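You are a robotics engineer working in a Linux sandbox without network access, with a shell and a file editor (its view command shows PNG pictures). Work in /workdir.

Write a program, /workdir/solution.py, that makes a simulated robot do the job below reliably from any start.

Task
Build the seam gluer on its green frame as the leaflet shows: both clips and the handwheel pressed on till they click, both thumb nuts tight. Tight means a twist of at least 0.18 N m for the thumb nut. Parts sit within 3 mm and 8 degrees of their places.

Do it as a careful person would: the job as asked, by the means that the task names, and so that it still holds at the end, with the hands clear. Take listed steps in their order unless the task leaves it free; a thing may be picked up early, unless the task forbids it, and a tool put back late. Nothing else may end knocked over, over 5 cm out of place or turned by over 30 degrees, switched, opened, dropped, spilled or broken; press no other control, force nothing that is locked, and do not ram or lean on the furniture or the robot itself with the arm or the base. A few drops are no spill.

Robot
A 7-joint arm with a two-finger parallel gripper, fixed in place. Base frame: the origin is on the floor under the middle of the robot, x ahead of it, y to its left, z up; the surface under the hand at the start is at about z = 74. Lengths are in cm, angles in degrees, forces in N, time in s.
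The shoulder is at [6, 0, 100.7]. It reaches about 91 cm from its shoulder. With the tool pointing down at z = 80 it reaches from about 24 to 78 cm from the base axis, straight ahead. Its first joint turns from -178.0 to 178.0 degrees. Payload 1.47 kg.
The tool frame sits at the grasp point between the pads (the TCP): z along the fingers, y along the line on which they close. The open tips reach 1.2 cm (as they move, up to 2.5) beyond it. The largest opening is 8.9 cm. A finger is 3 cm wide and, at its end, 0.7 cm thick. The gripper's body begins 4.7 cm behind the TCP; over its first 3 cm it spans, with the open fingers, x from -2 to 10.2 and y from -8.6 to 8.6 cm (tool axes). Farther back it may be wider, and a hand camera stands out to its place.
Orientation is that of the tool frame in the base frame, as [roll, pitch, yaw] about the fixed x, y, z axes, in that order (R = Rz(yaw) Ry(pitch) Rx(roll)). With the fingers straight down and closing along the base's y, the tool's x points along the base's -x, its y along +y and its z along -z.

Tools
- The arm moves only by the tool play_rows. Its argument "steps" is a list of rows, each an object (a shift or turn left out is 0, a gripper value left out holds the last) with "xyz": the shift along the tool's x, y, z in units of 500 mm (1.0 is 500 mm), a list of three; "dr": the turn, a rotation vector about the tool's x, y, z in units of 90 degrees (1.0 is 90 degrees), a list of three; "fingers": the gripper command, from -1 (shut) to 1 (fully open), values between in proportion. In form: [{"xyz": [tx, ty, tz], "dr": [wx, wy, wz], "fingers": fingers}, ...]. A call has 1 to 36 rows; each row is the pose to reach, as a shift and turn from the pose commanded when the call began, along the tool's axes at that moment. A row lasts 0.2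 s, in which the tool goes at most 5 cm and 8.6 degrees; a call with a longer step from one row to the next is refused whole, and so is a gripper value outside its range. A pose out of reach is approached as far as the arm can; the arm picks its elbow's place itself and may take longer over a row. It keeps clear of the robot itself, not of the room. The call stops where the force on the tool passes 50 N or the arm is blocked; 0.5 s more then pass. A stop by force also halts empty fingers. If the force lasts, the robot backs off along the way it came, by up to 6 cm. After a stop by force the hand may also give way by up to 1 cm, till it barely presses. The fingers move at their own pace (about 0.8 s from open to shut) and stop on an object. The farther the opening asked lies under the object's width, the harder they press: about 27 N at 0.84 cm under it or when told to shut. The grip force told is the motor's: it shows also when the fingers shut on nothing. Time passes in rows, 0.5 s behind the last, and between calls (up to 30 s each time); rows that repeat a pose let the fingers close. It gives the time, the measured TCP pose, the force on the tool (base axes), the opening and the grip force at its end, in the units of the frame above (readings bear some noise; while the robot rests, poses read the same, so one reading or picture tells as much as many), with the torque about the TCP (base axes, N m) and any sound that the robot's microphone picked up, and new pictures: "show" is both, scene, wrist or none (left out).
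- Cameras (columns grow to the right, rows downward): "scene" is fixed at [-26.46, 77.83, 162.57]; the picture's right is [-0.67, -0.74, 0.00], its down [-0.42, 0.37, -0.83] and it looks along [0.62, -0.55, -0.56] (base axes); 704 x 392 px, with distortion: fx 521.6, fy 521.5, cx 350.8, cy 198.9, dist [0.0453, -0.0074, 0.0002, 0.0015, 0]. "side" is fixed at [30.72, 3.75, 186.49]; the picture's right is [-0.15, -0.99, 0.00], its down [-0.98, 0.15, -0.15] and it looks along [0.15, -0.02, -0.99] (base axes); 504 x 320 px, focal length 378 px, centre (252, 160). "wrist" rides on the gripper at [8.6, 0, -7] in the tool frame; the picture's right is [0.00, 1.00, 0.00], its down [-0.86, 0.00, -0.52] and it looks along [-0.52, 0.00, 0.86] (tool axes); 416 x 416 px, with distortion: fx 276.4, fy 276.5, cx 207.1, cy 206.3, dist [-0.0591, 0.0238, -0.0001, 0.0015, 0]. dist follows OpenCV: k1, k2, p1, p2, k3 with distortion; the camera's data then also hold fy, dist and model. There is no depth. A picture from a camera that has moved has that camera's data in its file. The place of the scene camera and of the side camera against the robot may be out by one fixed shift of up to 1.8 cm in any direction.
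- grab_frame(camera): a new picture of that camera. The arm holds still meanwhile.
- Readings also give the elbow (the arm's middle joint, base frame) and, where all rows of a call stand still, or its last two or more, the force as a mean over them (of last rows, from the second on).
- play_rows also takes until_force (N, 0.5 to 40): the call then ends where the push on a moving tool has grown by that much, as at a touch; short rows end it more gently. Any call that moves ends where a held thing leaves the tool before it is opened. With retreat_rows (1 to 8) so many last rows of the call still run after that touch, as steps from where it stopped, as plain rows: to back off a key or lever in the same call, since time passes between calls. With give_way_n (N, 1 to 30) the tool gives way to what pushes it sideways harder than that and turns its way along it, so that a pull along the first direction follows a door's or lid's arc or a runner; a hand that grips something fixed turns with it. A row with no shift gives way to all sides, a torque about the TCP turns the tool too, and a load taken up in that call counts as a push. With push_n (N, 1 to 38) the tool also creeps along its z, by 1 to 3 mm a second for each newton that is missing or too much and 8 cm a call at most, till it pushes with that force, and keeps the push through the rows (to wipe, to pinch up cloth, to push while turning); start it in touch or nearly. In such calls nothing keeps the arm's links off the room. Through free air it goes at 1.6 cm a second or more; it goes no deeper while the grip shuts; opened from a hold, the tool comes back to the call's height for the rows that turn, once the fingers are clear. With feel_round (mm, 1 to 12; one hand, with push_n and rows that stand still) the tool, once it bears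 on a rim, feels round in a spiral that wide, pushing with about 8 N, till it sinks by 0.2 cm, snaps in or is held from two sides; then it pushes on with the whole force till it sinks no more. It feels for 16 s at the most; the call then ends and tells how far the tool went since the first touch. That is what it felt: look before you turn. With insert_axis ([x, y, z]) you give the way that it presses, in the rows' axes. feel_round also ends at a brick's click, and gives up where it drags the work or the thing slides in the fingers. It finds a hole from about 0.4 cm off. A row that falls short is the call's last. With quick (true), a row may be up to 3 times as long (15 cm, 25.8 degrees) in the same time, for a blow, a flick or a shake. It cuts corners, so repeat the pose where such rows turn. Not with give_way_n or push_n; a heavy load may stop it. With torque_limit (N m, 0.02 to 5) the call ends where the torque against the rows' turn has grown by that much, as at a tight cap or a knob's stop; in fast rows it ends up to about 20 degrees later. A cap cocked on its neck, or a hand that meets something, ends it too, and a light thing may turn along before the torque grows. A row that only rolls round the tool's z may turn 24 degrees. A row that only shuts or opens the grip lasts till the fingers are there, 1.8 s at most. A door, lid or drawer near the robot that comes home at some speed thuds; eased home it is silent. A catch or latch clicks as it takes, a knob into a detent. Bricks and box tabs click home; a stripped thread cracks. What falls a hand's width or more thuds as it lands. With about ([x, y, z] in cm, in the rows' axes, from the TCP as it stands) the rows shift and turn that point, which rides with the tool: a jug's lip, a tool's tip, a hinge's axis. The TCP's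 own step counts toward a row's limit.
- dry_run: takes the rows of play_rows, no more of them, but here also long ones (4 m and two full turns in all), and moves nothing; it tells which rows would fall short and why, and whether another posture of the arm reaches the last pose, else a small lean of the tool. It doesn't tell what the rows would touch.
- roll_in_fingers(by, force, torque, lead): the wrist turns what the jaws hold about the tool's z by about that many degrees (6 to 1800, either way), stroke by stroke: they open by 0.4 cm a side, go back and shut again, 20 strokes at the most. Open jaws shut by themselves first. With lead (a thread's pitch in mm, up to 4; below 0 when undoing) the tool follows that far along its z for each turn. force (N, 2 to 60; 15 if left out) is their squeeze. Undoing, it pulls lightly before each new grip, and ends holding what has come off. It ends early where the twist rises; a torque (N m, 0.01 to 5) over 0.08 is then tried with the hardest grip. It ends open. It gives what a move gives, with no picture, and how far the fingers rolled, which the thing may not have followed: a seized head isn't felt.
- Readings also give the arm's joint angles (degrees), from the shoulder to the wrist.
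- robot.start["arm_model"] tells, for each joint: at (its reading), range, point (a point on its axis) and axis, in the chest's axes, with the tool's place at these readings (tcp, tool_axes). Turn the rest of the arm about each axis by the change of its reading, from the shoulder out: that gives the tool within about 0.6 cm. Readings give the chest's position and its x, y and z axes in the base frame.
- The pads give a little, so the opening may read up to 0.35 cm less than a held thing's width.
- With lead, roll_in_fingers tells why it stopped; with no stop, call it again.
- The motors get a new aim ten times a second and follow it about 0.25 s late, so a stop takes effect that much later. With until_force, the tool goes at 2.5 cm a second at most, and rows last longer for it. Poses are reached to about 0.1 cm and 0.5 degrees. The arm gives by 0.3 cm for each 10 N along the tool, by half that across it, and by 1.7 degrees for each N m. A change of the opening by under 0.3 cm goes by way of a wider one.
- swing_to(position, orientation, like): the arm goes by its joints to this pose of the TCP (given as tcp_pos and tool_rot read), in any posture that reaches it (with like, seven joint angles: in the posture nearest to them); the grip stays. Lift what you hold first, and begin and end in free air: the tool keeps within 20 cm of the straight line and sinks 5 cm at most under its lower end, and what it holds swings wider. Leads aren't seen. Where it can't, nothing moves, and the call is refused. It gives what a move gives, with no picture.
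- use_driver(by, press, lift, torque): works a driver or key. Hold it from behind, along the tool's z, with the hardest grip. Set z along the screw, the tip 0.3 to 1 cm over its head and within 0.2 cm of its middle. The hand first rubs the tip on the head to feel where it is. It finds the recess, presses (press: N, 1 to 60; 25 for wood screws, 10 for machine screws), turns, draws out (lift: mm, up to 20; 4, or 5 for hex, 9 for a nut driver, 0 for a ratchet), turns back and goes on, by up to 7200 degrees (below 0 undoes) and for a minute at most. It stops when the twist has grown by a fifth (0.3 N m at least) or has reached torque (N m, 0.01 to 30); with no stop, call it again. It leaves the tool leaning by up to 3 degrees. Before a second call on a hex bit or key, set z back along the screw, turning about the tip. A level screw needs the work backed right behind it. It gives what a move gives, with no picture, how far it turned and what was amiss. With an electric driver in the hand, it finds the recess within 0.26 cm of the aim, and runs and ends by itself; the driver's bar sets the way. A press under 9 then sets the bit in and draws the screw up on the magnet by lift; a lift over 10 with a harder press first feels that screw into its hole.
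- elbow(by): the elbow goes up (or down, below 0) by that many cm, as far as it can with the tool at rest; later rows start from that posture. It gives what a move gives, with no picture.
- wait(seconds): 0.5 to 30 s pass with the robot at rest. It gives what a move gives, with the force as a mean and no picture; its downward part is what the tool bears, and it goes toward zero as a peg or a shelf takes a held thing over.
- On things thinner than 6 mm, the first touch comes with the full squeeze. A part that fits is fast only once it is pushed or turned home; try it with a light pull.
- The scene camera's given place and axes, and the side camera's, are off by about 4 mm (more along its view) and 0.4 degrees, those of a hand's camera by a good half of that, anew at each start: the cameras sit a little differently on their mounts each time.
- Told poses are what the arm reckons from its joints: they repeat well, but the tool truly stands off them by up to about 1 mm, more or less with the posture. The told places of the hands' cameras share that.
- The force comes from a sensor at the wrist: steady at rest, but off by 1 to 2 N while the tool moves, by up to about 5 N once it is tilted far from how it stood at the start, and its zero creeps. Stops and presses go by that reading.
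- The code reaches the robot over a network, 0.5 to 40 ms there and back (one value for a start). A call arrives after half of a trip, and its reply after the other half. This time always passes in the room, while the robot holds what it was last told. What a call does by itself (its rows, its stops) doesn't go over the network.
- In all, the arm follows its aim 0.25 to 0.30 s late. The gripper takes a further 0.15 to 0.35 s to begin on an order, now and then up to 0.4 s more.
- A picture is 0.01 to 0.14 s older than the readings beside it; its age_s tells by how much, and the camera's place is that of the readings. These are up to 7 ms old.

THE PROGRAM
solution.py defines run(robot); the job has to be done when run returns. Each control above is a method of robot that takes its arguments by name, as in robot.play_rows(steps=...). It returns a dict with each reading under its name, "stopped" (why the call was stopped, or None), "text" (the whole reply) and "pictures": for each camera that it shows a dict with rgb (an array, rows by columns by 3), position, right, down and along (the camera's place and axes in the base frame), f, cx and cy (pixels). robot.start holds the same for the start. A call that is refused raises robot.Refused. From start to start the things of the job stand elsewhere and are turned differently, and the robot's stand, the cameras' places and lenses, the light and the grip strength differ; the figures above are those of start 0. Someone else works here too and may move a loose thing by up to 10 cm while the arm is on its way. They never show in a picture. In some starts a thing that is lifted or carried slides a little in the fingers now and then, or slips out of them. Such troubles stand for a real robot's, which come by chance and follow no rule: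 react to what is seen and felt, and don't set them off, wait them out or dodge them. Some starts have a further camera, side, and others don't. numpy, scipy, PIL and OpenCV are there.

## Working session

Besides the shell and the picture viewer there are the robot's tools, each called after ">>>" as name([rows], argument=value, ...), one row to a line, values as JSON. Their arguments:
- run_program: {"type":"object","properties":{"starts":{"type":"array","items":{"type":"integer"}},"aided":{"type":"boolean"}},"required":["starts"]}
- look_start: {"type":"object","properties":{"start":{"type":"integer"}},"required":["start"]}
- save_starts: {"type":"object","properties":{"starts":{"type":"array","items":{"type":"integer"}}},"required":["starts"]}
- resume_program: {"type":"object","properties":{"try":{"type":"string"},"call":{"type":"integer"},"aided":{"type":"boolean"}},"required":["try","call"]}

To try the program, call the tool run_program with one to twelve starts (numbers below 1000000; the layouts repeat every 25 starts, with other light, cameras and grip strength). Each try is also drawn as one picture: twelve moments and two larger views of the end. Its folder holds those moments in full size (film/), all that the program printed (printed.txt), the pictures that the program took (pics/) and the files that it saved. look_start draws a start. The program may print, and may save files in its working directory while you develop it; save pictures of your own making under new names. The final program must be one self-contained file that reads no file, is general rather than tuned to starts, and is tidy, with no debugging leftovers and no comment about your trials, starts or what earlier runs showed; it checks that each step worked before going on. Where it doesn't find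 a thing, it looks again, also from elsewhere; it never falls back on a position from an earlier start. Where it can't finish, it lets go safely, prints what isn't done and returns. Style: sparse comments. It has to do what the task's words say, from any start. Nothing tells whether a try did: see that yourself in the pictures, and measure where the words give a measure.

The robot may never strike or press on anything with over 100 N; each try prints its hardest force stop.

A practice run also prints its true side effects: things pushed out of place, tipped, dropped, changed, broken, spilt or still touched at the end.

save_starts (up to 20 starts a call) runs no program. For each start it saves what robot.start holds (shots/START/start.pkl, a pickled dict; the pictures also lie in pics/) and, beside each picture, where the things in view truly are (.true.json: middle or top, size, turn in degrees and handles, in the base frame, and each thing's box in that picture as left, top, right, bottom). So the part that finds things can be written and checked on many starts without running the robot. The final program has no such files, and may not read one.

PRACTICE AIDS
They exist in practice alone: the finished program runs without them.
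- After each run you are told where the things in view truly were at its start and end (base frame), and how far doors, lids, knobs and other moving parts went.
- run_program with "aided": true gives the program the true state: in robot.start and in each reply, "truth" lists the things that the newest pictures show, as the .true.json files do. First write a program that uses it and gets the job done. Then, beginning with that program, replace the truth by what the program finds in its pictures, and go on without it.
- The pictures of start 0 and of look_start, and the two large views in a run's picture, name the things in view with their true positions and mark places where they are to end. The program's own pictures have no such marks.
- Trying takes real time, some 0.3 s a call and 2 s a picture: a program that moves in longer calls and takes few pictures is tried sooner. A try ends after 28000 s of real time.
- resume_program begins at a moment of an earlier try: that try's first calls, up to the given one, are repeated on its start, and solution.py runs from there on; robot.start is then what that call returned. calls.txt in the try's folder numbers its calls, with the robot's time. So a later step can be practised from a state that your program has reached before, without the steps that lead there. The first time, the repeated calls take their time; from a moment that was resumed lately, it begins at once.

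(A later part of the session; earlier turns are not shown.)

```bash
cd /workdir; ls; wc -l src/*.py dev/*; cat dev/lg.sh; cat dev/hooks.py; cat dev/build.py
```

```text
data
dev
out
pics
runs
shots
solution.py
src
start0
    79 src/a_base.py
   131 src/b_shapes.py
   229 src/c_fit.py
   132 src/d_parts.py
    33 src/e_hand.py
   164 src/f_scene.py
   133 src/g_arm.py
   187 src/h_plan.py
   269 src/i_work.py
     5 dev/all.py
    10 dev/build.py
    11 dev/e1.py
    31 dev/e2.py
    36 dev/e3.py
    28 dev/e4.py
    39 dev/frame.pkl
    20 dev/g_fing.py
    26 dev/g_fix.py
    22 dev/g_frame.py
    57 dev/g_parts.py
    20 dev/geo.py
    59 dev/gfit.py
    87 dev/hooks.py
     4 dev/lg.sh
    12 dev/mont.py
    11 dev/mosaic.py
     6 dev/o1
     5 dev/o2
    20 dev/p1.py
    12 dev/p2.py
     8 dev/q.py
    16 dev/rv.py
    37 dev/survey.py
    33 dev/t1.py
     8 dev/t10.py
    10 dev/t11.py
     7 dev/t2.py
    17 dev/t3.py
    10 dev/t4.py
    12 dev/t4b.py
    12 dev/t5.py
    17 dev/t6.py
     5 dev/t7.py
    23 dev/t8.py
    16 dev/t9.py
    14 dev/truth.py
    47 dev/xlib.py
  2170 total
#!/bin/bash
# lg.sh run [from-pattern] [width]
f=$(ls -d /workdir/runs/$1*|head -1)/log.txt
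sed -n "/${2:-MOUNT}/,\$p" $f | grep -v "^  File\|^    [a-zA-Z~^]\|^ *[~^]" | sed 's/  */ /g; s/\[ /[/g' | cut -c1-${3:-330}


# ================= development hooks
import pickle, traceback, os, time, re
np.set_printoptions(precision=2, suppress=True, linewidth=200)
NAME = {v: n for n, v in list(globals().items()) if isinstance(v, Kind) and n.isupper()}
STATE = dict(calls=0, looks=[], job=None)
def log(*a):
    with open('log.txt', 'a') as f: print(*a, file=f)
def rel(T):
    j = STATE['job']
    F = j.scene.frame.T if j.scene.frame else np.eye(4)
    U = inv(F) @ T
    return f"{U[:3, 3]} r{np.degrees(rotvec(U)).round(1)}"
def hand(T):
    j = STATE['job']; F = j.scene.frame.T if j.scene.frame else np.eye(4); c = split(T)
    return f"{(inv(F) @ T)[:3, 3]} yaw {c[6]:.1f} tilt {np.degrees(c[3:5]).round(1)}"
def wrap_(cls, name, after=None, before=None):
    f = getattr(cls, name)
    def g(self, *a, **k):
        if before: before(self, *a, **k)
        r = f(self, *a, **k)
        if after: after(self, r, *a, **k)
        return r
    setattr(cls, name, g)
def _call(self, r, name, **k):
    STATE['calls'] += 1; R = self.reply
    opts = {a: b for a, b in k.items() if a != 'steps'}
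    extra = ' | '.join(l for l in R['text'].split('\n') if not re.match(r'\s*(time_s|tcp_pos|tool_rot|contact_force|ft_torque|gripper_width|grip_force|joint angles|joints allow|mean force|elbow|chest)', l))
    log(f"   #{STATE['calls']} t{R['time_s']:.0f} {name[:4]} {len(k.get('steps', ()))} {opts or ''} -> {hand(self.pose)} F{np.array(R['contact_force']).round(1)} w{R['gripper_width']:.2f} q{np.round(R['joint angles']).astype(int)[[2,4,5,6]]} {extra[:500].replace('the force on the tool changed by as much as was asked; the commanded pose now lies on the row', '').replace('s line, as far along as the tool got', '')}")
wrap_(Arm, 'call', _call)
def _look(self, v):
    STATE['calls'] += 1; v.number = STATE['calls']
    STATE['looks'].append((v.number, v.camera, v.hand, self.width)); log(f"   #{v.number} look")
    pickle.dump(STATE['looks'], open('looks.pkl', 'wb'))
wrap_(Arm, 'look', _look)
def things(j): return [(NAME[t.kind], t.T, t.loose, t.score, t.regrips) for t in j.scene.things]
def _mount(self, kind, seat, *a, **k):
    log(f"== MOUNT {NAME[kind]} {seat[:3, 3]} after call {STATE['calls']}")
    pickle.dump(dict(things=things(self), borders=[(s.prisms[0].lo, s.prisms[0].hi, s.prisms[0].rings[0], T) for s, T in self.scene.borders],
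                     table=self.scene.table, mount=self.arm.mount, correction=self.arm.correction), open(f"state{STATE['calls']}.pkl", 'wb'))
wrap_(Job, 'mount', before=_mount)
wrap_(Job, 'survey', lambda self, r: log('SURVEY frame', self.scene.frame.T[:3, 3], 'corr', self.arm.correction[:3, 3], [(round(heading(T[:3, 0])), s.low[:2], round(float(s.high[1]), 1)) for s, T in self.scene.borders], '\n' + '\n'.join(f"     {NAME[t.kind]} {t.middle} {t.score:.2f}" for t in self.scene.things)))
wrap_(Job, 'plan', lambda self, p, thing, place: log(f"  plan {NAME[thing.kind]} at {thing.middle} cost {p.cost:.1f} pick {hand(p.at)} w{p.width:.2f} G{p.grip[:3, 3]} put {hand(p.goal @ p.grip)} drop {p.drop:.1f}", 'direct' if p.place is place else 'STAGE'))
wrap_(Scene, 'confirm', lambda self, t, thing, views: log('  confirm', 'LOST' if t is None else f"{t.score:.2f} moved {t.middle - thing.middle} {angle(t.T, thing.T):.1f}"))
def _held(self, view): STATE['g'] = self.grip
wrap_(Job, 'see_held', lambda self, r, view: log(f"  held share {r[1]:.2f} slid {(inv(self.grip) @ STATE['g'])[:3, 3] * 0 + apply(inv(self.grip), self.held.kind.middle) - apply(inv(STATE['g']), self.held.kind.middle)} turned {np.degrees(rotvec(inv(self.grip) @ STATE['g'])).round(1)} part {rel(r[0])}"), _held)
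wrap_(Job, 'aim', lambda self, at, plan: log(f"  aim -> tool {hand(at)} part {rel(at @ inv(self.grip))}"))
wrap_(Job, 'inspect', lambda self, r, thing, *a: log(f"  inspect {r if not isinstance(r, tuple) else (rel(r[0]), round(float(r[1]), 2))}"))
wrap_(Job, 'look_for', before=lambda self, kind, *a, **k: log('  LOOK FOR', NAME[kind]))
_Mishap = Mishap.__init__
def _mi(self, *a): log('  MISHAP', *a); _Mishap(self, *a)
Mishap.__init__ = _mi
_init = Job.__init__
def _ji(self, robot): _init(self, robot); STATE['job'] = self
Job.__init__ = _ji
_run = run
def run(robot):
    if RESUME:
        S = pickle.loads(RESUME[1]); STATE['calls'] = RESUME[0] - 1
        def survey(self):
            self.arm.mount, self.arm.correction, self.scene.table = S['mount'], S['correction'], S['table']
            self.scene.borders = [(Shape([Prism(1, a, b, ring)], 99), T) for a, b, ring, T in S['borders']]
            for n, T, loose, score, regrips in S['things']:
                t = Thing(globals()[n], T, score); t.loose, t.regrips = loose, regrips; self.scene.things.append(t)
            self.scene.frame = self.scene.things[0]
        Job.survey = survey
        robot.start.setdefault('pictures', {})
        if 'wrist' not in robot.start['pictures']: robot.start['pictures']['wrist'] = robot.grab_frame(camera='wrist')['pictures']['wrist']; STATE['calls'] += 1
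        done = {}
        for n, T, loose, *_ in S['things']: done[n] = done.get(n, 0) + (not loose)
        m = Job.mount
        def mount(self, kind, *a, **k):
            if done.get(NAME[kind], 0) > 0: done[NAME[kind]] -= 1; return
            return m(self, kind, *a, **k)
        Job.mount = mount
    if STOP:
        m2 = Job.mount
        def mount2(self, kind, *a, **k):
            if NAME[kind] == STOP: _mount(self, kind, *a); raise SystemExit
            return m2(self, kind, *a, **k)
        Job.mount = mount2
    t0 = time.time()
    try: _run(robot)
    except SystemExit: pass
    except Exception: log(traceback.format_exc()); print(traceback.format_exc()[-600:])
    log(f'END real {time.time() - t0:.0f}s')
import sys,glob,pickle
# build.py final | dev [stop=KIND] [resume=run:call] [extra=file]
src=''.join(open(f).read() for f in sorted(glob.glob('/workdir/src/*.py')))
o=dict(a.split('=') for a in sys.argv[2:])
if sys.argv[1]=='dev':
    R=None
    if 'resume' in o:
        r,c=o['resume'].split(':'); R=(int(c),open(glob.glob(f'/workdir/runs/{r}*/state{c}.pkl')[0],'rb').read())
    src+=f"\nRESUME = {R!r}\nSTOP = {o.get('stop')!r}\n"+(open(o['extra']).read() if 'extra' in o else '')+open('/workdir/dev/hooks.py').read()
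open('/workdir/solution.py','w').write(src); compile(src,'s','exec')
```

```bash
cd /workdir; cat src/a_base.py src/d_parts.py src/e_hand.py src/g_arm.py
```

```text
"""Builds the seam gluer. Lengths are in cm, angles in degrees, poses are 4 x 4 matrices."""
import bisect
import collections
import copy
import functools
import itertools

import cv2
import numpy as np
from scipy import ndimage
from scipy.spatial import cKDTree
from scipy.spatial.transform import Rotation

EX, EY, EZ = np.eye(3)


# ---------------------------------------------------------------- poses

def pose(p=(0, 0, 0), R=None):
    T = np.eye(4)
    T[:3, 3] = p
    if R is not None:
        T[:3, :3] = R
    return T


def shift(x=0.0, y=0.0, z=0.0):
    return pose((x, y, z))


def raised(T, by):
    return shift(z=by) @ T


def turn(axis, degrees):
    return pose(R=cv2.Rodrigues(np.radians(degrees) * np.asarray(axis, float))[0])


def inv(T):
    return pose(-T[:3, :3].T @ T[:3, 3], T[:3, :3].T)


def apply(T, P):
    return np.asarray(P, float) @ T[:3, :3].T + T[:3, 3]


def rotvec(R):
    return Rotation.from_matrix(R[:3, :3]).as_rotvec()


def angle(A, B):
    return np.degrees(2 * np.arcsin(min(np.linalg.norm(A[:3, :3] - B[:3, :3]) / 8 ** 0.5, 1)))


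def gap(A, B):
    return np.linalg.norm(A[:3, 3] - B[:3, 3])


def heading(v):
    return np.degrees(np.arctan2(v[1], v[0]))


def wrap(a):
    return (a + 180) % 360 - 180


def unit(v):
    return v / np.maximum(np.linalg.norm(v, axis=-1, keepdims=True), 1e-9)


def nudge(T, d):
    """T shifted by d[:3] and turned about its own origin by d[3:] (radians)."""
    return pose(T[:3, 3] + d[:3], cv2.Rodrigues(np.asarray(d[3:], float))[0] @ T[:3, :3])


def reading_pose(reply):
    return pose(reply["tcp_pos"], Rotation.from_euler("xyz", reply["tool_rot"], degrees=True).as_matrix())




# ---------------------------------------------------------------- the kit

def slider(height, top, bottom):
    def outline(w):
        return ([(-w, 0)] + (arc(0, 0, 0.53, 180, 0, 7) if bottom else []) + [(w, 0), (w, height)]
                + (arc(0, height, 0.53, 0, -180, 7) if top else []) + [(-w, height)])
    return Shape([Prism(1, -0.96, -0.675, outline(1.6)), Prism(1, -0.675, 0.675, outline(1.06)),
                  Prism(1, 0.675, 0.96, outline(1.6))], 0.15)


def slab(x, y, height, bore, holes):
    return Shape([Prism(2, 0, height, rect(-x, x, -y, y), *(circle(u, v, bore) for u, v in holes))], 0.2)


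def rounded(x, y, r):
    return [p for k, (u, v) in enumerate(((1, 1), (-1, 1), (-1, -1), (1, -1)))
            for p in arc(u * (x - r), v * (y - r), r, 90 * k, 90 * k + 90, 4)]


def roller(radius, tail):
    return Shape(spindle((0.45, -tail, -6.35), (0.73, -6.35, -5), (radius, -5, 5), (0.73, 5, 6.35), (0.45, 6.35, 8.6)))


def frame_shape():
    prisms = [box(-9.8, 8.2, -9, 9, 0, 0.93)]
    upright = [(-2.2, 0.93), (3.99, 0.93), (3.99, 7.57), (3.85, 7.57), (3.29, 6.97), (3.29, 6.16), (2.2, 6.16),
               (2.2, 11.65), (1.1, 11.65), (1.1, 3.93), (-1.1, 3.93), (-1.1, 11.65), (-2.2, 11.65)]
    for s in (1, -1):
        prisms += [Prism(1, s * 6.83, s * 8.01, upright),
                   box(-7.88, -3.55, s * 3.7, s * 5.12, 0.93, 7.35), box(5.0, 7.41, s * 3.7, s * 5.12, 0.93, 6.9),
                   Prism(1, -3, 3, rect(min(s * 3.05, s * 3.45), max(s * 3.05, s * 3.45), 0.93, 1.55)),
                   box(-2, 2, s * 5.83, s * 6.23, 0.93, 1.55)]
        prisms += [Prism(2, z0, z1, circle(x, s * y, r, 12)) for x, y, r, z0, z1 in (
            (1.66, 7.42, 0.26, 11.65, 12.5), (-1.66, 7.42, 0.26, 11.65, 12.5), (-6.92, 4.4, 0.28, 7.35, 10.55),
            (-4.12, 4.4, 0.25, 7.35, 9.35), (6.23, 4.4, 0.25, 6.9, 8.12))]
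    return Shape(prisms, 0.3, lambda P: (abs(P[:, 2] - 11.45) < 0.35) & (abs(P[:, 1]) > 6))


class Kind:
    """A sort of thing. colour bounds its tint; twins names its axes of half turns, a capital that of any turn."""

    def __init__(self, name, shape, colour, twins="z", count=1):
        self.name, self.shape, self.colour, self.count = name, shape, np.float32(colour), count
        self.middle = (shape.low + shape.high) / 2
        self.round = next(("XYZ".index(a) for a in twins if a.isupper()), None)
        axes = [np.eye(3)["xyz".index(a)] for a in twins if a.islower()]
        self.twins = [np.eye(4)] + [pose(self.middle) @ turn(axis, 180) @ pose(-self.middle) for axis in axes]
        self.lookalikes = [np.eye(4)]
        self.grey = colour in (METAL, WHITE, BLACK)
        self.plans = {}

    def painted(self, P):
        """Which of these points have its colour: of a roller only the barrel."""
        return abs(P[:, 1]) < (5.1 if self.round == 1 else np.inf)

    def lying(self, R, level):
        """The pose with this turn that rests on the level."""
        return shift(z=level - apply(R, self.shape.wire)[:, 2].min()) @ R

    def nearest_twin(self, T, like):
        """Of the poses that look the same as T, the one turned least from like."""
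        twins = [T @ S for S in self.twins]
        if self.round is not None:
            a, b = (self.round + 1) % 3, (self.round + 2) % 3
            turns = [U[:3, :3].T @ like[:3, :3] for U in twins]
            twins = [U @ turn(np.eye(3)[self.round], heading((R[a, a] + R[b, b], R[b, a] - R[a, b]))) for U, R in zip(twins, turns)]
        return min(twins, key=lambda U: angle(U, like))

    def span(self, rest):
        """The turn about the vertical after which it looks the same."""
        if self.round is not None:
            return 0 if abs(rest[2, self.round]) > 0.9 else 360 / len(self.twins)
        return 180 if any((rest @ S @ inv(rest))[2, 2] > 0.9 for S in self.twins[1:]) else 360

    def plan(self, rest):
        """Seen from above: points and directions of its lower edges, points on it and points around it."""
        key = rest.round(2).tobytes()
        if key not in self.plans:
            eye = apply(inv(rest), [0, 0, 1e4])
            k = self.shape.seen_from(eye)[0]
            P, tangent = apply(rest, self.shape.P[k]), self.shape.tangent[k] @ rest[:3, :3].T
            k = np.flatnonzero((abs(tangent[:, 2]) < 0.8) & (P[:, 2] < P[:, 2].min() + 4))
            k = k[np.linspace(0, len(k) - 1, 56).astype(int)]
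            skin, wire = (Q[self.painted(Q)] for Q in (self.shape.skin, self.shape.wire))
            skin = skin[~self.shape.hides(skin + 0.2 * unit(eye), eye)]
            skin, wire = apply(rest, skin[np.linspace(0, len(skin) - 1, 23).astype(int)]), apply(rest, wire)
            ways = np.c_[circle(0, 0, 1), np.zeros(16)]
            halo = wire[np.argmax(wire @ ways.T, 0)] + ways * (0.6 + 0.25 * np.ptp(P[k, 2]))
            self.plans[key] = P[k], tangent[k], skin, halo
        return self.plans[key]


GREEN = (-1.3, 0.1, -0.8, -0.2, -0.05, 0.35)
WOOD = (-0.9, 0.3, 0.15, 0.42, 0.15, 0.45)
METAL = (-0.5, 0.9, -0.08, 0.08, -0.14, 0.14)
BRASS = (-0.9, 0.6, 0.1, 0.36, 0.42, 0.95)
BLACK = (-2.0, -0.25, -0.1, 0.1, -0.25, 0.08)
WHITE = (0.1, 1.2, -0.05, 0.1, -0.08, 0.12)

FRAME = Kind("frame", frame_shape(), GREEN, "")
RACK = Kind("rack", Shape([box(-9.25, 9.25, -8, 8, 0, 0.45), box(-9.25, 9.25, 7, 8, 0.45, 2.9),
                           box(-9.25, 9.25, -8, -7, 0.45, 2.9)], 0.3), WOOD)
REST = Kind("plate rest", Shape([box(-7.5, 7.5, 2, 3, 0, 1.4), box(-7.5, 7.5, -3, -2, 0, 1.4),
                                 box(-1.2, 1.2, -2, 2, 0, 0.6)], 0.3), WOOD)
CRADLE = Kind("wheel cradle", Shape([box(-2.6, 2.6, -1.6, 1.6, 0, 1.2)], 0.3), WOOD)
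PAN = Kind("paste pan", Shape([Prism(2, 0.3, 3.6, rounded(2.9, 5.7, 0.66), rounded(2.66, 5.46, 0.45)),
                               Prism(2, 0, 0.3, rounded(2.9, 5.7, 0.66))], 0.25), METAL)
LOW = Kind("low bronze bearing", slider(1.8, True, False), (-1.2, 0.7, 0.08, 0.36, 0.28, 0.95), "z", 2)
TALL = Kind("tall white bearing", slider(3.8, True, True), WHITE, "xyz", 2)
BLOCK = Kind("black pressure block", slider(2.08, False, True), BLACK, "z", 2)
STEEL = Kind("steel paste roller", roller(2.2, 10.8), METAL, "Y")
RUBBER = Kind("red rubber roller", roller(1.6, 8.6), (-0.8, 0.2, 0.55, 1.2, -0.1, 0.25), "Yz")
ROD = Kind("brass metering rod", Shape(spindle((0.38, -8.25, -5), (0.54, -6.7, -6.3), (0.6, -5, 5), (0.38, 5, 8.25),
                                               (0.54, 6.3, 6.7), (0.78, 8.25, 10.4))), BRASS, "Y")
CLIP = Kind("orange clip", slab(2.4, 0.9, 1.4, 0.28, [(1.66, 0), (-1.66, 0)]), (-0.8, 0.3, 0.45, 0.8, 0.3, 0.8), "z", 2)
WHEEL = Kind("handwheel", Shape([Prism(1, -0.9, 0.9, circle(0, 0, 2.09, 24), circle(0, 0, 0.5)),
                                 Prism(1, -1.12, -0.9, circle(0, 0, 1.25, 24))]), BLACK, "Y")
PLATE = Kind("yellow delivery plate", slab(1.9, 5.6, 0.8, 0.34, [(0, 4.4), (0, -4.4)]),
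             (-0.3, 0.6, -0.02, 0.24, 0.42, 1.05), "xyz")
FEED = Kind("feed table", slab(2.9, 5.6, 0.6, 0.355, [(u, v) for u in (1.4, -1.4) for v in (4.4, -4.4)]), METAL, "xyz")
GUIDE = Kind("blue side guide", slab(2.7, 0.8, 1.2, 0.35, [(1.4, 0), (-1.4, 0)]),
             (-0.8, 0.4, -0.6, -0.2, -0.6, -0.2), "xyz", 2)
NUT = Kind("thumb nut", Shape([Prism(2, 0, 0.4, circle(0, 0, 0.7), circle(0, 0, 0.28)),
                               Prism(2, 0.4, 1.42, circle(0, 0, 1.28, 24), circle(0, 0, 0.28))], 0.15), BRASS, "Z", 2)
FRAME.lookalikes = [pose(FRAME.middle) @ turn(EZ, a) @ pose(-FRAME.middle) for a in (0, 90, 180, 270)]
for _kind in (STEEL, ROD, WHEEL):
    _kind.lookalikes.append(turn(EZ, 180))
for _kind in (LOW, TALL, BLOCK):
    _kind.lookalikes.append(turn(EZ, 90))
PARTS = (PAN, LOW, STEEL, ROD, TALL, RUBBER, BLOCK, CLIP, WHEEL, PLATE, FEED, GUIDE, NUT)


# ---------------------------------------------------------------- the hand

def fingertip(width):
    """How far the tips reach beyond the TCP at this opening."""
    return np.sqrt(5.5 ** 2 - (width / 2 - 0.9) ** 2) - 2.99


def hand_boxes(width):
    """The hand's room as low and high corners in tool axes; the first four are the fingers."""
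    h, tip = width / 2, fingertip(width)
    sided = [(1.55, 0.72, tip - 1.0, tip), (1.55, 1.45, tip - 4.0, tip - 1.0),
             (1.7, 2.3, tip - 4.8, tip - 4.0), (2.0, 4.2, -9.0, tip - 4.8)]
    boxes = [((-x, min(s * h, s * (h + t)), z0), (x, max(s * h, s * (h + t)), z1)) for x, t, z0, z1 in sided for s in (1, -1)]
    return np.array(boxes + [((-2.0, -4.2, -7.7), (2.0, 4.2, -4.57)), ((-3.8, -5.2, -17.0), (3.8, 5.2, -7.7)),
                             ((-4.8, -4.8, -30.0), (4.8, 4.8, -17.0)), ((6.7, -1.8, -10.2), (11.0, 1.8, -5.7)),
                             ((3.0, -0.8, -13.5), (8.0, 0.8, -8.5))])


@functools.lru_cache(32)
def finger_screen(width):
    """What of the hand can hide things from its camera."""
    h, tip = width / 2, fingertip(width)
    return Shape([box(-x, x, s * (h + t0), s * (h + t1), z0, z1) for s in (1, -1) for x, t0, t1, z0, z1 in (
        (1.62, 0.03, 0.8, tip - 4.2, tip + 0.05), (1.1, 0.8, 1.45, tip - 4.2, tip - 1.2), (1.8, 0, 2.0, -6, tip - 3.7),
        (1.8, 2.0, 4.0, -6, tip - 5))], 9)


def finger_shape(width):
    h, tip = width / 2, fingertip(width)
    return Shape([box(-1.42, 1.58, s * h, s * (h + 0.68), tip - 4.2, tip - 0.22) for s in (1, -1)], 0.15,
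                 lambda P: (P[:, 2] < tip - 3.5) | ((abs(P[:, 1]) > h + 0.6) & (P[:, 2] < tip - 1.2)))


# ---------------------------------------------------------------- the arm

SHOULDER = np.array([6.0, 0.0, 100.7])
UPPER_ARM, FOREARM, FULL_OPENING = 29.77, 35.12, 8.88
DOWN = pose(R=np.diag([1.0, -1.0, -1.0]))


class Mishap(Exception):
    """Something went wrong that another attempt may mend."""


def tool(p, yaw, lean=0.0):
    """The tool pointing down with its camera toward yaw, its tip leaning toward the camera's side."""
    return pose(p) @ turn(EZ, yaw) @ turn(EY, -lean) @ DOWN


def around(radius, azimuth, z):
    return np.r_[SHOULDER[:2] + radius * turn(EZ, azimuth)[:2, 0], z]


def split(T):
    """Place, tilt and heading, the heading counted so that the wrist doesn't wind up."""
    axis, azimuth = np.array([T[1, 2], -T[0, 2], 0]), heading(T[:3, 3] - SHOULDER)
    tilt = unit(axis) * np.arctan2(np.linalg.norm(axis), -T[2, 2])
    return np.r_[T[:3, 3], tilt, azimuth + wrap(heading(cv2.Rodrigues(-tilt)[0] @ T[:3, 0]) - azimuth)]


def join(c):
    return pose(c[:3], cv2.Rodrigues(c[3:6])[0]) @ turn(EZ, c[6]) @ DOWN


def line(A, B, step):
    """The poses after A on the way to B."""
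    a, b = split(A), split(B)
    n = int(max(gap(A, B) / step, (abs(a[6] - b[6]) + np.degrees(np.linalg.norm(a[3:6] - b[3:6]))) / 7.5)) + 1
    return [join(a + (b - a) * (k + 1) / n) for k in range(n)]


def wrist(T):
    z = T[:3, 2]
    back = SHOULDER - T[:3, 3]
    return T[:3, 3] - 24.7 * z + 7.6 * unit(back - (back @ z) * z)


def strain(T):
    """How awkward the pose is for the arm: 0 at ease, infinite beyond its reach or its wrist's range."""
    out = wrist(T) - SHOULDER
    length, twist = np.linalg.norm(out), abs(split(T)[6] - heading(T[:3, 3] - SHOULDER))
    if not 14 < length < 64.6 or twist > 155:
        return np.inf
    bend = np.degrees(np.arccos((FOREARM ** 2 + length ** 2 - UPPER_ARM ** 2) / (2 * FOREARM * length)))
    forearm = turn(EZ, heading(out)) @ turn(EY, bend + 12.7 - np.degrees(np.arcsin(out[2] / length)))
    along, aside, up = T[:3, 2] @ forearm[:3, :3]
    flex = np.degrees(np.arccos(np.clip(along, -1, 1)))
    if flex < 8 or up > 0.3 * abs(aside):
        return np.inf
    return max(length - 62.5, 0) + max(25 - flex, 0) / 10 + max(twist - 95, 0) / 40


def camera_pose(picture):
    U, _, V = np.linalg.svd(np.array([picture["right"], picture["down"], picture["along"]], float).T)
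    return pose(picture["position"], U @ V)


class Arm:
    """aim is the pose last commanded, pose the one measured."""

    def __init__(self, robot):
        self.robot, self.reply, self.heard = robot, robot.start, ""
        self.aim = self.pose
        self.mount = inv(self.pose) @ camera_pose(robot.start["pictures"]["wrist"])
        self.correction = np.eye(4)

    @property
    def pose(self):
        return reading_pose(self.reply)

    @property
    def width(self):
        return self.reply["gripper_width"]

    def call(self, name, **arguments):
        """Gives whether the call ran to its end."""
        try:
            self.reply = getattr(self.robot, name)(**arguments)
        except self.robot.Refused as refusal:
            raise Mishap(f"the robot refused a move ({refusal})") from None
        self.aim = self.pose
        self.heard += self.reply["text"]
        return not self.reply["stopped"] and "out of reach" not in self.reply["text"]

    def follow(self, poses, opening=None, **options):
        fingers = {} if opening is None else {"fingers": float(np.clip(2 * opening / FULL_OPENING - 1, -1, 1))}
        for i in range(0, len(poses), 36):
            way = [self.aim] + poses[i:i + 36]
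            steps = [inv(way[0]) @ T for T in way[1:]]
            rows = [{"xyz": (S[:3, 3] / 50).tolist(), "dr": (rotvec(S) * 2 / np.pi).tolist(), **fingers} for S in steps]
            ran = self.call("play_rows", steps=rows, **options)
            aim = way[-1] if ran else min(line(way[0], way[-1], 0.05), key=lambda T: gap(T, self.pose))
            if "push_n" not in options and gap(aim, self.pose) < 0.3 and angle(aim, self.pose) < 1.5:
                miss = np.r_[self.pose[:3, 3] - aim[:3, 3], rotvec(self.pose @ inv(aim))]
                self.aim = nudge(aim, 0.2 * miss * ran)
            if not ran:
                return False
        return True

    def move(self, *goals, opening=None, step=4.0):
        """Through free air, by way of each goal."""
        poses = [self.aim]
        for goal in goals:
            poses += line(poses[-1], goal, step)
        if not self.follow(poses[1:], opening):
            raise Mishap("a move fell short")

    def rise(self, by, step=1.5):
        self.move(raised(self.aim, by), step=step)

    def probe(self, goal, force, step):
        """Toward the goal till something resists. Gives whether the way was free."""
        return self.follow(line(self.aim, goal, step), until_force=force)

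    def push(self, force, seconds, **options):
        self.follow([self.aim] * round(seconds / 0.2), push_n=force, **options)

    def fingers(self, opening):
        self.follow([self.aim] * 2, opening)

    def look(self):
        picture = self.robot.grab_frame(camera="wrist")["pictures"]["wrist"]
        camera = camera_pose(picture)
        return View(picture, camera @ self.correction, camera @ inv(self.mount), finger_screen(round(self.width, 1)))
```

```bash
cd /workdir; cat src/h_plan.py src/i_work.py
```

```text
# ---------------------------------------------------------------- choosing a grip

RESTS = [np.eye(4), turn(EX, 90), turn(EX, -90), turn(EY, 90), turn(EY, -90), turn(EX, 180)]
LEANS = (0, 12, -12, 22, -22, 30, -30, 38, -38, 45, -45)
HOVER, HOME = 7.0, np.array([50.0, 0.0])
Plan = collections.namedtuple("Plan", "cost at grip width opening place goal drop")


def resting(kind, T):
    """The same pose named so that it lies most nearly in one of RESTS, and that rest's number."""
    ways = [(kind.nearest_twin(T, turn(EZ, yaw) @ R), k) for k, R in enumerate(RESTS) for yaw in range(0, 360, 30)]
    return max(ways, key=lambda way: (way[0] @ inv(RESTS[way[1]]))[2, 2] - 1e-4 * way[1])


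@functools.lru_cache(None)
def grips(kind, rest):
    """The ways to hold a part that lies so: the tool's pose in the part's axes, the width, and a cost."""
    found = []
    centre = kind.middle * [1, kind.round != 1, 1]
    spun = kind.round is not None and abs(RESTS[rest][2, kind.round]) > 0.9
    for yaw in range(0, 360, 30 if spun else 90):
        axes = turn(EZ, -yaw) @ RESTS[rest] @ pose(-centre)
        P = apply(axes, kind.shape.cloud)
        floor, local = P[:, 2].min(), P[abs(P[:, 0]) < 3.2]
        low, high = local[:, 1].min(), local[:, 1].max()
        width, tip = high - low, fingertip(min(high - low, FULL_OPENING))
        faces = local[local[:, 1] < low + 0.06], local[local[:, 1] > high - 0.06]
        top = min(face[:, 2].max() for face in faces)
        bites = np.unique(np.minimum([0.5, 0.7, 0.95, 1.25, 1.6, 2.1], top - floor - 0.14)) if width < 7.5 else ()
        for lean, offset, bite in itertools.product(LEANS, (0, -0.6, 0.6, -1.2, 1.2), bites):
            side = 1.55 * np.sin(np.radians(lean))
            T = tool((offset + side, (low + high) / 2, top - bite + abs(side)), 0, lean) @ shift(z=-tip)
            if all(holds(apply(inv(T), face), face[:, 0], tip) for face in faces):
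                if room_between(apply(inv(T), P[::3]), hand_boxes(width)[6:]) > 0.3:
                    cost = abs(lean) / 18 + 1.3 * abs(offset) + 1.5 * max(1.3 - bite, 0) + 0.3 * max(bite - 1.6, 0)
                    found.append((inv(axes) @ T, width, cost))
    return found


def holds(face, across, tip):
    """Whether a pad covers this face well, on both sides of the part's middle."""
    inside = np.minimum(1.5 - abs(face[:, 0]), tip - face[:, 2])
    return inside.max() > 0.27 and across[inside > 0].min() < 0.3 and across[inside > 0].max() > -0.3


def room_between(P, boxes):
    """The least distance from points to boxes, up to 2."""
    room = 2.0
    for low, high in boxes:
        Q = P[(P[:, 2] > low[2] - room) & (P[:, 2] < high[2] + room)]
        outside = np.maximum(np.maximum(low - Q, Q - high), 0)
        room = np.sqrt(np.einsum("ij,ij->i", outside, outside).min(initial=room ** 2))
    return room


class Room:
    """What the hand has to keep clear of."""

    def __init__(self, scene, *but):
        self.scene = scene
        self.clouds = [apply(t.T, t.kind.shape.cloud) for t in scene.things if t not in but]
        self.bounds = np.array([(P.min(0) - 2, P.max(0) + 2) for P in self.clouds])
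        self.cloud = np.vstack(self.clouds)
        self.tall = cKDTree(self.cloud[self.cloud[:, 2] > scene.table + 3][::4])

    def clearance(self, T, opening):
        boxes = hand_boxes(opening)
        corners = apply(T, np.where(np.array(list(itertools.product((0, 1), repeat=3)))[:, None], boxes[:, 1], boxes[:, 0]))
        forearm = wrist(T) + np.outer((0, 5, 10, 15, 20), unit(SHOULDER - wrist(T)))
        outer = np.vstack([*corners, *(corners[:4] + corners[4:]) / 2, forearm[0] + 6 * np.array([EX, EY, -EY])])
        if outer[:, 2].min() < self.scene.table + 0.03 or self.scene.bordered(outer).any():
            return 0.0
        if self.tall.query(forearm, distance_upper_bound=6)[0].min() < 6:
            return 0.0
        low, high = corners.min(0), corners.max(0)
        close = np.all((low[:, None] < self.bounds[:, 1]) & (high[:, None] > self.bounds[:, 0]), 2)
        room = 2.0
        for P, which in zip(self.clouds, close.T):
            if which.any():
                room = min(room, room_between(apply(inv(T), P[P[:, 2] > low[which, 2].min() - 2]), boxes[which]))
        return room

    def tightness(self, poses, opening, least=0.08):
        """The cost of passing through these poses."""
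        narrowest = np.inf
        for T in poses:
            narrowest = min(narrowest, self.clearance(T, opening))
            if narrowest < least or strain(T) == np.inf:
                return np.inf
        return 3 * max(0.5 - narrowest, 0)

    def aloft(self, T, hanging=4.0):
        """An upright pose above T, from which the hand can turn and travel freely."""
        c = split(T)
        c[2:6] = max(c[2], self.scene.table + 15.5 + hanging), 0, 0, 0
        ring = np.c_[circle(0, 0, 13.5), np.full(16, -2.0)]
        for _ in range(40):
            if np.linalg.norm(wrist(join(c)) - SHOULDER) > 63 or self.scene.bordered(c[:3] + ring).any():
                c[:2] += unit(HOME - c[:2])
        return join(c)

    def way_up(self, T, height):
        top = raised(T, height)
        return [raised(T, z) for z in np.linspace(0, height, int(height / 2.5) + 2)] + line(top, self.aloft(top), 5.0)[:-1]


class Place:
    """Where a part is to go. It comes down by lead, and may be let go up to drop above."""

    def __init__(self, kind, T, lead, drop=0.0, sideways=(0, 0, 0), cost=0.0):
        self.kind, self.T, self.lead, self.drop, self.cost = kind, T, lead, drop, cost
        self.sideways, self.seat = np.array(sideways, float), None

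    def goals(self):
        return [self.T @ turn(EZ, a) for a in range(0, 360, 30)] if self.kind is NUT and self.seat is not None else [
            self.T @ S for S in self.kind.twins]

    def rate(self, room, at, width):
        """The cost of putting the part here with the tool at that pose, and the height to let go at."""
        askew = self.kind is NUT and self.seat is not None and np.linalg.norm(apply(inv(at), [self.T[:3, 3], self.T[:3, 3] + EZ])[:, :2]) > 0.4
        if at[2, 2] > -0.6 or askew or strain(at) == np.inf:
            return np.inf, 0.0
        drops = np.arange(0, self.drop + 0.01, 0.1)
        k = bisect.bisect(drops, 0, key=lambda d: all(room.clearance(raised(at, d), w) > 0.08 for w in (width + 0.45, width)))
        if k == len(drops):
            return np.inf, 0.0
        T = raised(at, drops[k])
        poses = [T, raised(T, 2.5)] + room.way_up(pose(self.sideways) @ T, self.lead - drops[k])
        return self.cost + strain(at) + 2.5 * drops[k] + room.tightness(poses, width + 0.45), drops[k]


def takes(kind, T, rest):
    """Poses at which the part may be taken to lie, since it is round or turns into the closing fingers."""
    middle = pose(apply(T, kind.middle))
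    if kind.round == 1 and rest == 0:
        return [(T @ turn(EY, roll), abs(roll) / 15, 0.0) for roll in (0, -10, 10, -20, 20)]
    skews = (0,) if kind.round is not None else (0, -11, 11, -22, 22)
    return [(middle @ turn(EZ, skew) @ inv(middle) @ T, abs(skew) / 4, abs(np.sin(np.radians(skew))) * 3.6) for skew in skews]


def choose_plan(room, thing, places, limit=np.inf):
    """The cheapest way to take the thing and put it at one of the places, or None."""
    T, rest = resting(thing.kind, thing.T)
    options = []
    for (U, extra, wider), (grip, width, cost) in itertools.product(takes(thing.kind, T, rest), grips(thing.kind, rest)):
        at = U @ grip
        shun = sum(4 for S in thing.shunned if gap(S, at) < 0.9 and angle(S, at) < 25)
        options.append((cost + extra + shun, at, grip, width, wider))
    best, ratings, patience = None, {}, 150
    for cost, at, grip, width, wider in sorted(options, key=lambda option: option[0]):
        if cost >= limit or patience == 0:
            break
        cost += strain(at)
        if cost >= limit or room.clearance(at, width) < 0.08:
            continue
        patience -= best is not None
        if id(grip) not in ratings:
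            ratings[id(grip)] = min(((*place.rate(room, goal @ grip, width), place, goal) for place in places for goal in place.goals()),
                                    key=lambda rating: rating[0])
        more, drop, place, goal = ratings[id(grip)]
        for spare, fee in ((1.5, 0), (0.7, 0.8)):
            opening = min(width + wider + spare, FULL_OPENING)
            if cost + more + fee < limit:
                total = cost + more + fee + room.tightness(room.way_up(at, HOVER), opening)
                if total < limit:
                    limit, best = total, Plan(total, at, grip, width, opening, place, goal, drop)
    return best


def spare_places(room, thing):
    """Places on a free patch of the table, where the part can be put down and taken afresh."""
    kind, table = thing.kind, room.scene.table
    spots = np.array([around(r, a, table) for r in range(36, 64, 2) for a in range(-40, 41, 3)])
    free = cKDTree(room.cloud[:, :2]).query(spots[:, :2])[0]
    ring = np.c_[circle(0, 0, 13), np.ones(16)]
    free *= [not room.scene.bordered(spot + ring).any() for spot in spots] & ~room.scene.taken(kind, spots - [5, 0, 0])
    wanted = 10 + np.linalg.norm(kind.shape.high - kind.shape.low) / 3
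    spot = spots[np.argmax(np.minimum(free, wanted) - 0.02 * np.linalg.norm(spots - thing.middle, axis=1))]
    places = []
    for k, R in enumerate(RESTS):
        if resting(kind, R)[1] == k and (k == 0 or resting(kind, thing.T)[1] != 0):
            for yaw in range(0, 360, 45):
                T = kind.lying(turn(EZ, yaw) @ R, table)
                places.append(Place(kind, shift(*(spot - apply(T, kind.middle))[:2]) @ T, 5.0, 0.3, cost=(0, 6, 6, 6, 6, 12)[k]))
    return places


# ---------------------------------------------------------------- the job

# The leaflet's steps: the part, its seats in the frame's axes, the height where it first meets anything,
# and how far above its seat it may be let go where the fingers have no room.
STEPS = (
    (PAN, [(0, 0, 0.93)], 7.4, 0.3),
    (LOW, [(0, -7.42, 3.93), (0, 7.42, 3.93)], 12.5, 1.0),
    (STEEL, [(0, 0, 5.67)], 13.0, 0.2),
    (ROD, [(2.76, 0, 6.55)], 13.0, 1.9),
    (TALL, [(0, -7.42, 5.73), (0, 7.42, 5.73)], 12.5, 0.3),
    (RUBBER, [(0, 0, 9.47)], 13.0, 0.2),
    (BLOCK, [(0, -7.42, 9.55), (0, 7.42, 9.55)], 12.5, 0.3),
    (CLIP, [(0, -7.42, 11.68), (0, 7.42, 11.68)], 12.5, 0.0),
    (WHEEL, [(0, -10.1, 5.67)], 5.67, 0.0),
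    (PLATE, [(6.23, 0, 6.9)], 8.2, 0.7),
    (FEED, [(-5.52, 0, 7.35)], 10.55, 2.7),
    (GUIDE, [(-5.52, -4.4, 7.95), (-5.52, 4.4, 7.95)], 10.55, 0.2),
    (NUT, [(-6.92, -4.4, 9.15), (-6.92, 4.4, 9.15)], 10.55, 0.0),
)


class Job:
    def __init__(self, robot):
        self.arm, self.scene = Arm(robot), Scene(74.0)
        self.held = self.grip = None

    # Moving and looking

    def room(self, *but):
        return Room(self.scene, self.held, *but)

    def travel(self, goal, opening=None):
        start, room, hanging = self.arm.aim, self.room(), 4.0
        if self.held:
            hanging = max(hanging, apply(inv(self.grip), self.held.kind.shape.wire)[:, 2].max())
        elif room.tightness(line(start, goal, 3.0), max(self.arm.width, opening or 0), 1.5) < np.inf:
            return self.arm.move(goal, opening=opening)
        if opening is None or opening < self.arm.width:
            return self.arm.move(room.aloft(start, hanging), room.aloft(goal, hanging), goal, opening=opening)
        self.arm.move(room.aloft(start, hanging))
        self.arm.move(room.aloft(goal, hanging), goal, opening=opening)

    def views_from(self, poses):
        views = []
        for T in poses:
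            if not self.scene.frame:
                self.arm.move(T, opening=FULL_OPENING)
            elif self.room().tightness([T], FULL_OPENING, 1.0) < np.inf:
                self.travel(T, FULL_OPENING)
            else:
                continue
            views.append(self.arm.look())
        return views

    def flats(self, views):
        return [Flat(v, v.on_level([[v.c[0], 0.8 * v.c[1]]], self.scene.table)[0], min(42, 1.25 * (v.camera[2, 3] - self.scene.table)))
                for v in views]

    def sweep(self, turned=0):
        z = self.scene.table
        near = [tool(around(45, a + turned, z + 28), a + turned) for a in (-50, -27, -2, 22, 46)]
        far = [tool(around(60, a + turned, z + 24.5), a + turned, 31) for a in (52, 36, 18, -2, -24)]
        return self.views_from(near + far)

    def survey(self):
        scene = self.scene
        self.arm.call("swing_to", position=[50, 0, 108], orientation=[180, 0, 0], like=[0, 0, 0, 97, 0, 88, 0])
        views = []
        for turned in (0, 10, -10):
            views += self.sweep(turned)
            found = scene.search(FRAME, self.flats(views), scene.usual_rests(FRAME), tries=3)
            if found and found[0].score > 0.25:
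                break
        else:
            raise Mishap("the frame isn't in sight")
        T = pose(found[0].T[:3, 3]) @ turn(EZ, heading(found[0].T[:3, 0]))
        scene.things = [Thing(FRAME, T)]
        scene.frame = scene.things[0]
        scene.find_borders(self.flats(views))
        views += self.views_from([T @ turn(EZ, yaw) @ tool((out, 0, z), 0, lean) for yaw, lean, out, z in (
            (-90, 0, 9, 20), (-45, 20, 0, 19), (0, 0, 9, 20), (0, 25, -2, 20), (45, -10, 8, 22), (90, 0, 9, 20))])
        showing = [v for v in views if v.shows(apply(T, [FRAME.middle]), margin=30).all()]
        scene.frame.T, self.arm.correction = calibrate(FRAME.shape, T, showing, finger_shape(self.arm.width))
        scene.table = scene.frame.T[2, 3]
        for view in views:
            view.camera = view.camera @ self.arm.correction
        flats = self.flats(views)
        scene.take_stock(flats, 0.55)
        scene.take_stock(flats, 0.35)
        scene.add_holders(views)

    def look_for(self, kind, spot=None):
        """Looks round the spot, then everywhere, till no part of this kind is lacking."""
        scene = self.scene
        looks = [lambda: self.sweep(), lambda: self.sweep(10)]
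        if spot is not None:
            radius, azimuth = np.linalg.norm((spot - SHOULDER)[:2]), heading(spot - SHOULDER)
            lean = np.clip(1.5 * (radius - 62), 0, 30)
            above = [tool(around(min(max(radius, 30), 64), azimuth + a, scene.table + 22), azimuth + 4 * a, lean) for a in (-7, 7)]
            looks.insert(0, lambda: self.views_from(above))
        for look in looks:
            views = look()
            scene.recheck(views)
            flats = self.flats(views)
            scene.take_stock(flats, 0.55)
            scene.take_stock(flats, 0.5, fallen=True)
            if scene.loose(kind):
                return
        scene.take_stock(flats, 0.35)
        if not scene.loose(kind):
            raise Mishap(f"no {kind.name} is in sight")

    # Taking

    def plan(self, thing, place):
        room = self.room(thing)
        direct = choose_plan(room, thing, [place], 9.0 if thing.regrips < 2 else 25.0)
        plan = direct or choose_plan(room, thing, spare_places(room, thing), 30.0)
        if not plan:
            raise Mishap(f"there is no way to take the {thing.kind.name}")
        return plan

    def approach(self, thing, place):
        """Goes above the thing and makes sure where it lies. Gives the plan, or None if it is gone."""
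        for _ in range(4):
            plan = self.plan(thing, place)
            if gap(self.arm.pose, raised(plan.at, HOVER)) > 0.3 or angle(self.arm.pose, plan.at) > 3:
                self.travel(raised(plan.at, HOVER), max(plan.opening, 5.5))
            view = self.arm.look()
            seen = self.scene.confirm(thing, [view])
            if not seen:
                self.scene.things.remove(thing)
                self.look_for(thing.kind, thing.middle)
                return None
            thing.T = seen.T
            self.scene.refine_near(thing, [view])
            plan = self.plan(thing, place)
            if gap(self.arm.pose, raised(plan.at, HOVER)) < 1.6 and angle(self.arm.pose, plan.at) < 17:
                break
        else:
            self.travel(raised(plan.at, HOVER), plan.opening)
        return plan

    def take(self, thing, plan):
        arm = self.arm
        arm.move(raised(plan.at, HOVER), opening=plan.opening)
        if arm.probe(raised(plan.at, 1.0), 6, 0.5):
            arm.probe(plan.at, 5, 0.2)
        if gap(arm.pose, plan.at) < 0.3:
            arm.fingers(0)
            if -0.45 < arm.width - plan.width < 0.25:
                self.held, self.grip = thing, inv(plan.at @ inv(plan.grip)) @ arm.pose
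                arm.rise(HOVER)
                return self.check_hold(plan)
            arm.fingers(plan.opening)
        thing.shunned.append(plan.at)
        arm.rise(HOVER)
        raise Mishap(f"the grip on the {thing.kind.name} failed")

    def check_hold(self, plan):
        if self.arm.width < plan.width - 0.6:
            raise Mishap(f"the {self.held.kind.name} slipped out")

    def see_held(self, view):
        """The pose of the held part, which may have slid or turned between the pads."""
        kind, R = self.held.kind, view.hand[:3, :3]
        start = view.hand @ inv(self.grip)
        slack = np.kron(np.eye(2), R) @ np.diag([0.4, 0.04, 0.4, *np.radians([0.5, 8, 0.5])])
        tries = []
        for dx, dz, tip in ((0, 0, 0), (0, 0.5, 0), (0.6, 0, 0), (-0.6, 0, 0), (0, 0, 14), (0, 0, -14), (0, 1, 0), (0, 0, 30), (0, 0, -30)):
            guess = nudge(start, np.r_[R @ [dx, 0, dz], np.radians(tip) * R[:, 1]])
            tries.append(fit(kind.shape, guess, [view], slack, (), (9, 5, 3, 2, 1.5, 1.5)))
        T, share = polish(kind.shape, max(tries, key=lambda result: result[1])[0], [view], slack)
        self.grip = inv(T) @ view.hand
        return T, share

    # Putting

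    def aim(self, plan):
        """Looks at the held part and its place. Gives the tool's pose that puts the one at the other."""
        view, place = self.arm.look(), plan.place
        T, _ = self.see_held(view)
        goal = plan.goal
        if place.seat is not None:
            others = self.scene.near(place.T[:3, 3], 15, self.held, self.scene.frame) + [(place.kind.shape, T)]
            frame = fit(FRAME.shape, self.scene.frame.T, [view], leeway(0.1, 0.1, 0.1, 0.1), others, (5, 3, 2, 1.5, 1.5))[0]
            goal = frame @ place.seat
        return place.kind.nearest_twin(goal, T) @ self.grip

    def put(self, plan):
        arm, place, thing = self.arm, plan.place, self.held
        start = pose(place.sideways + place.lead * EZ)
        self.travel(start @ plan.goal @ self.grip)
        for _ in range(3):
            self.check_hold(plan)
            at = self.aim(plan)
            near = gap(arm.pose, start @ at) < 0.4 and angle(arm.pose, at) < 3
            arm.move(start @ at)
            if near:
                break
        cost, drop = place.rate(self.room(), at, plan.width)
        drop = drop if cost < np.inf else plan.drop
        if place.seat is None or thing.kind not in (CLIP, WHEEL, NUT):
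            self.lower(at, drop)
        else:
            {CLIP: self.press_clip, WHEEL: self.press_wheel, NUT: self.screw_nut}[thing.kind](at)
        thing.T = arm.pose @ inv(self.grip)
        arm.fingers(plan.width + 0.55)
        self.held = None
        arm.rise(max(place.lead - drop, HOVER))
        thing.T = raised(at @ inv(self.grip), 0)

    def lower(self, at, drop):
        arm = self.arm
        arm.probe(raised(at, drop if drop else -0.1), 7, 0.25)
        if arm.pose[2, 3] - at[2, 3] > drop + 0.25:
            arm.push(10, 1, feel_round=4, insert_axis=(-arm.aim[2, :3]).tolist())
            arm.probe(raised(at, drop if drop else -0.1), 7, 0.25)
        if arm.pose[2, 3] - at[2, 3] > drop + 0.25:
            raise Mishap(f"the {self.held.kind.name} met something")

    def press_clip(self, at):
        self.arm.probe(raised(at, -0.6), 30, 0.12)

    def press_wheel(self, at):
        self.arm.probe(pose(0.6 * unit(at[:3, 3] - self.arm.pose[:3, 3])) @ at, 30, 0.15)

    def screw_nut(self, at):
        self.arm.probe(at, 4, 0.1)
        self.arm.call("roll_in_fingers", by=1800, lead=1.0, torque=0.25)

    def mount(self, kind, seat, mouth, drop):
        scene = self.scene
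        place = Place(kind, scene.frame.T @ seat, mouth + 1.0 - seat[2, 3], drop)
        place.seat = seat
        if kind is WHEEL:
            place.lead, place.sideways = 0.0, -3.0 * place.T[:3, 1]
        for _ in range(6):
            if not scene.loose(kind):
                self.look_for(kind)
            thing = min(scene.loose(kind), key=lambda t: len(t.shunned) + 0.01 * gap(t.T, place.T))
            plan = self.approach(thing, place)
            if plan:
                self.take(thing, plan)
                self.put(plan)
                if plan.place is place:
                    thing.loose = False
                    self.inspect(thing)
                    return
                thing.regrips, thing.shunned = thing.regrips + 1, []
        raise Mishap(f"the {kind.name} couldn't be seated")

    def inspect(self, thing):
        view = self.arm.look()
        others = self.scene.near(thing.middle, 15, thing)
        T = fit(thing.kind.shape, thing.T, [view], leeway(0.08, 0.4, 3, 1), others, (7, 5, 3, 2, 1.5))[0]
        return polish(thing.kind.shape, T, [view], leeway(0.08, 0.4, 3, 1), others)

    def build(self):
        self.survey()
        for kind, seats, mouth, drop in STEPS:
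            for seat in seats:
                self.mount(kind, pose(seat), mouth, drop)


def run(robot):
    Job(robot).build()
```

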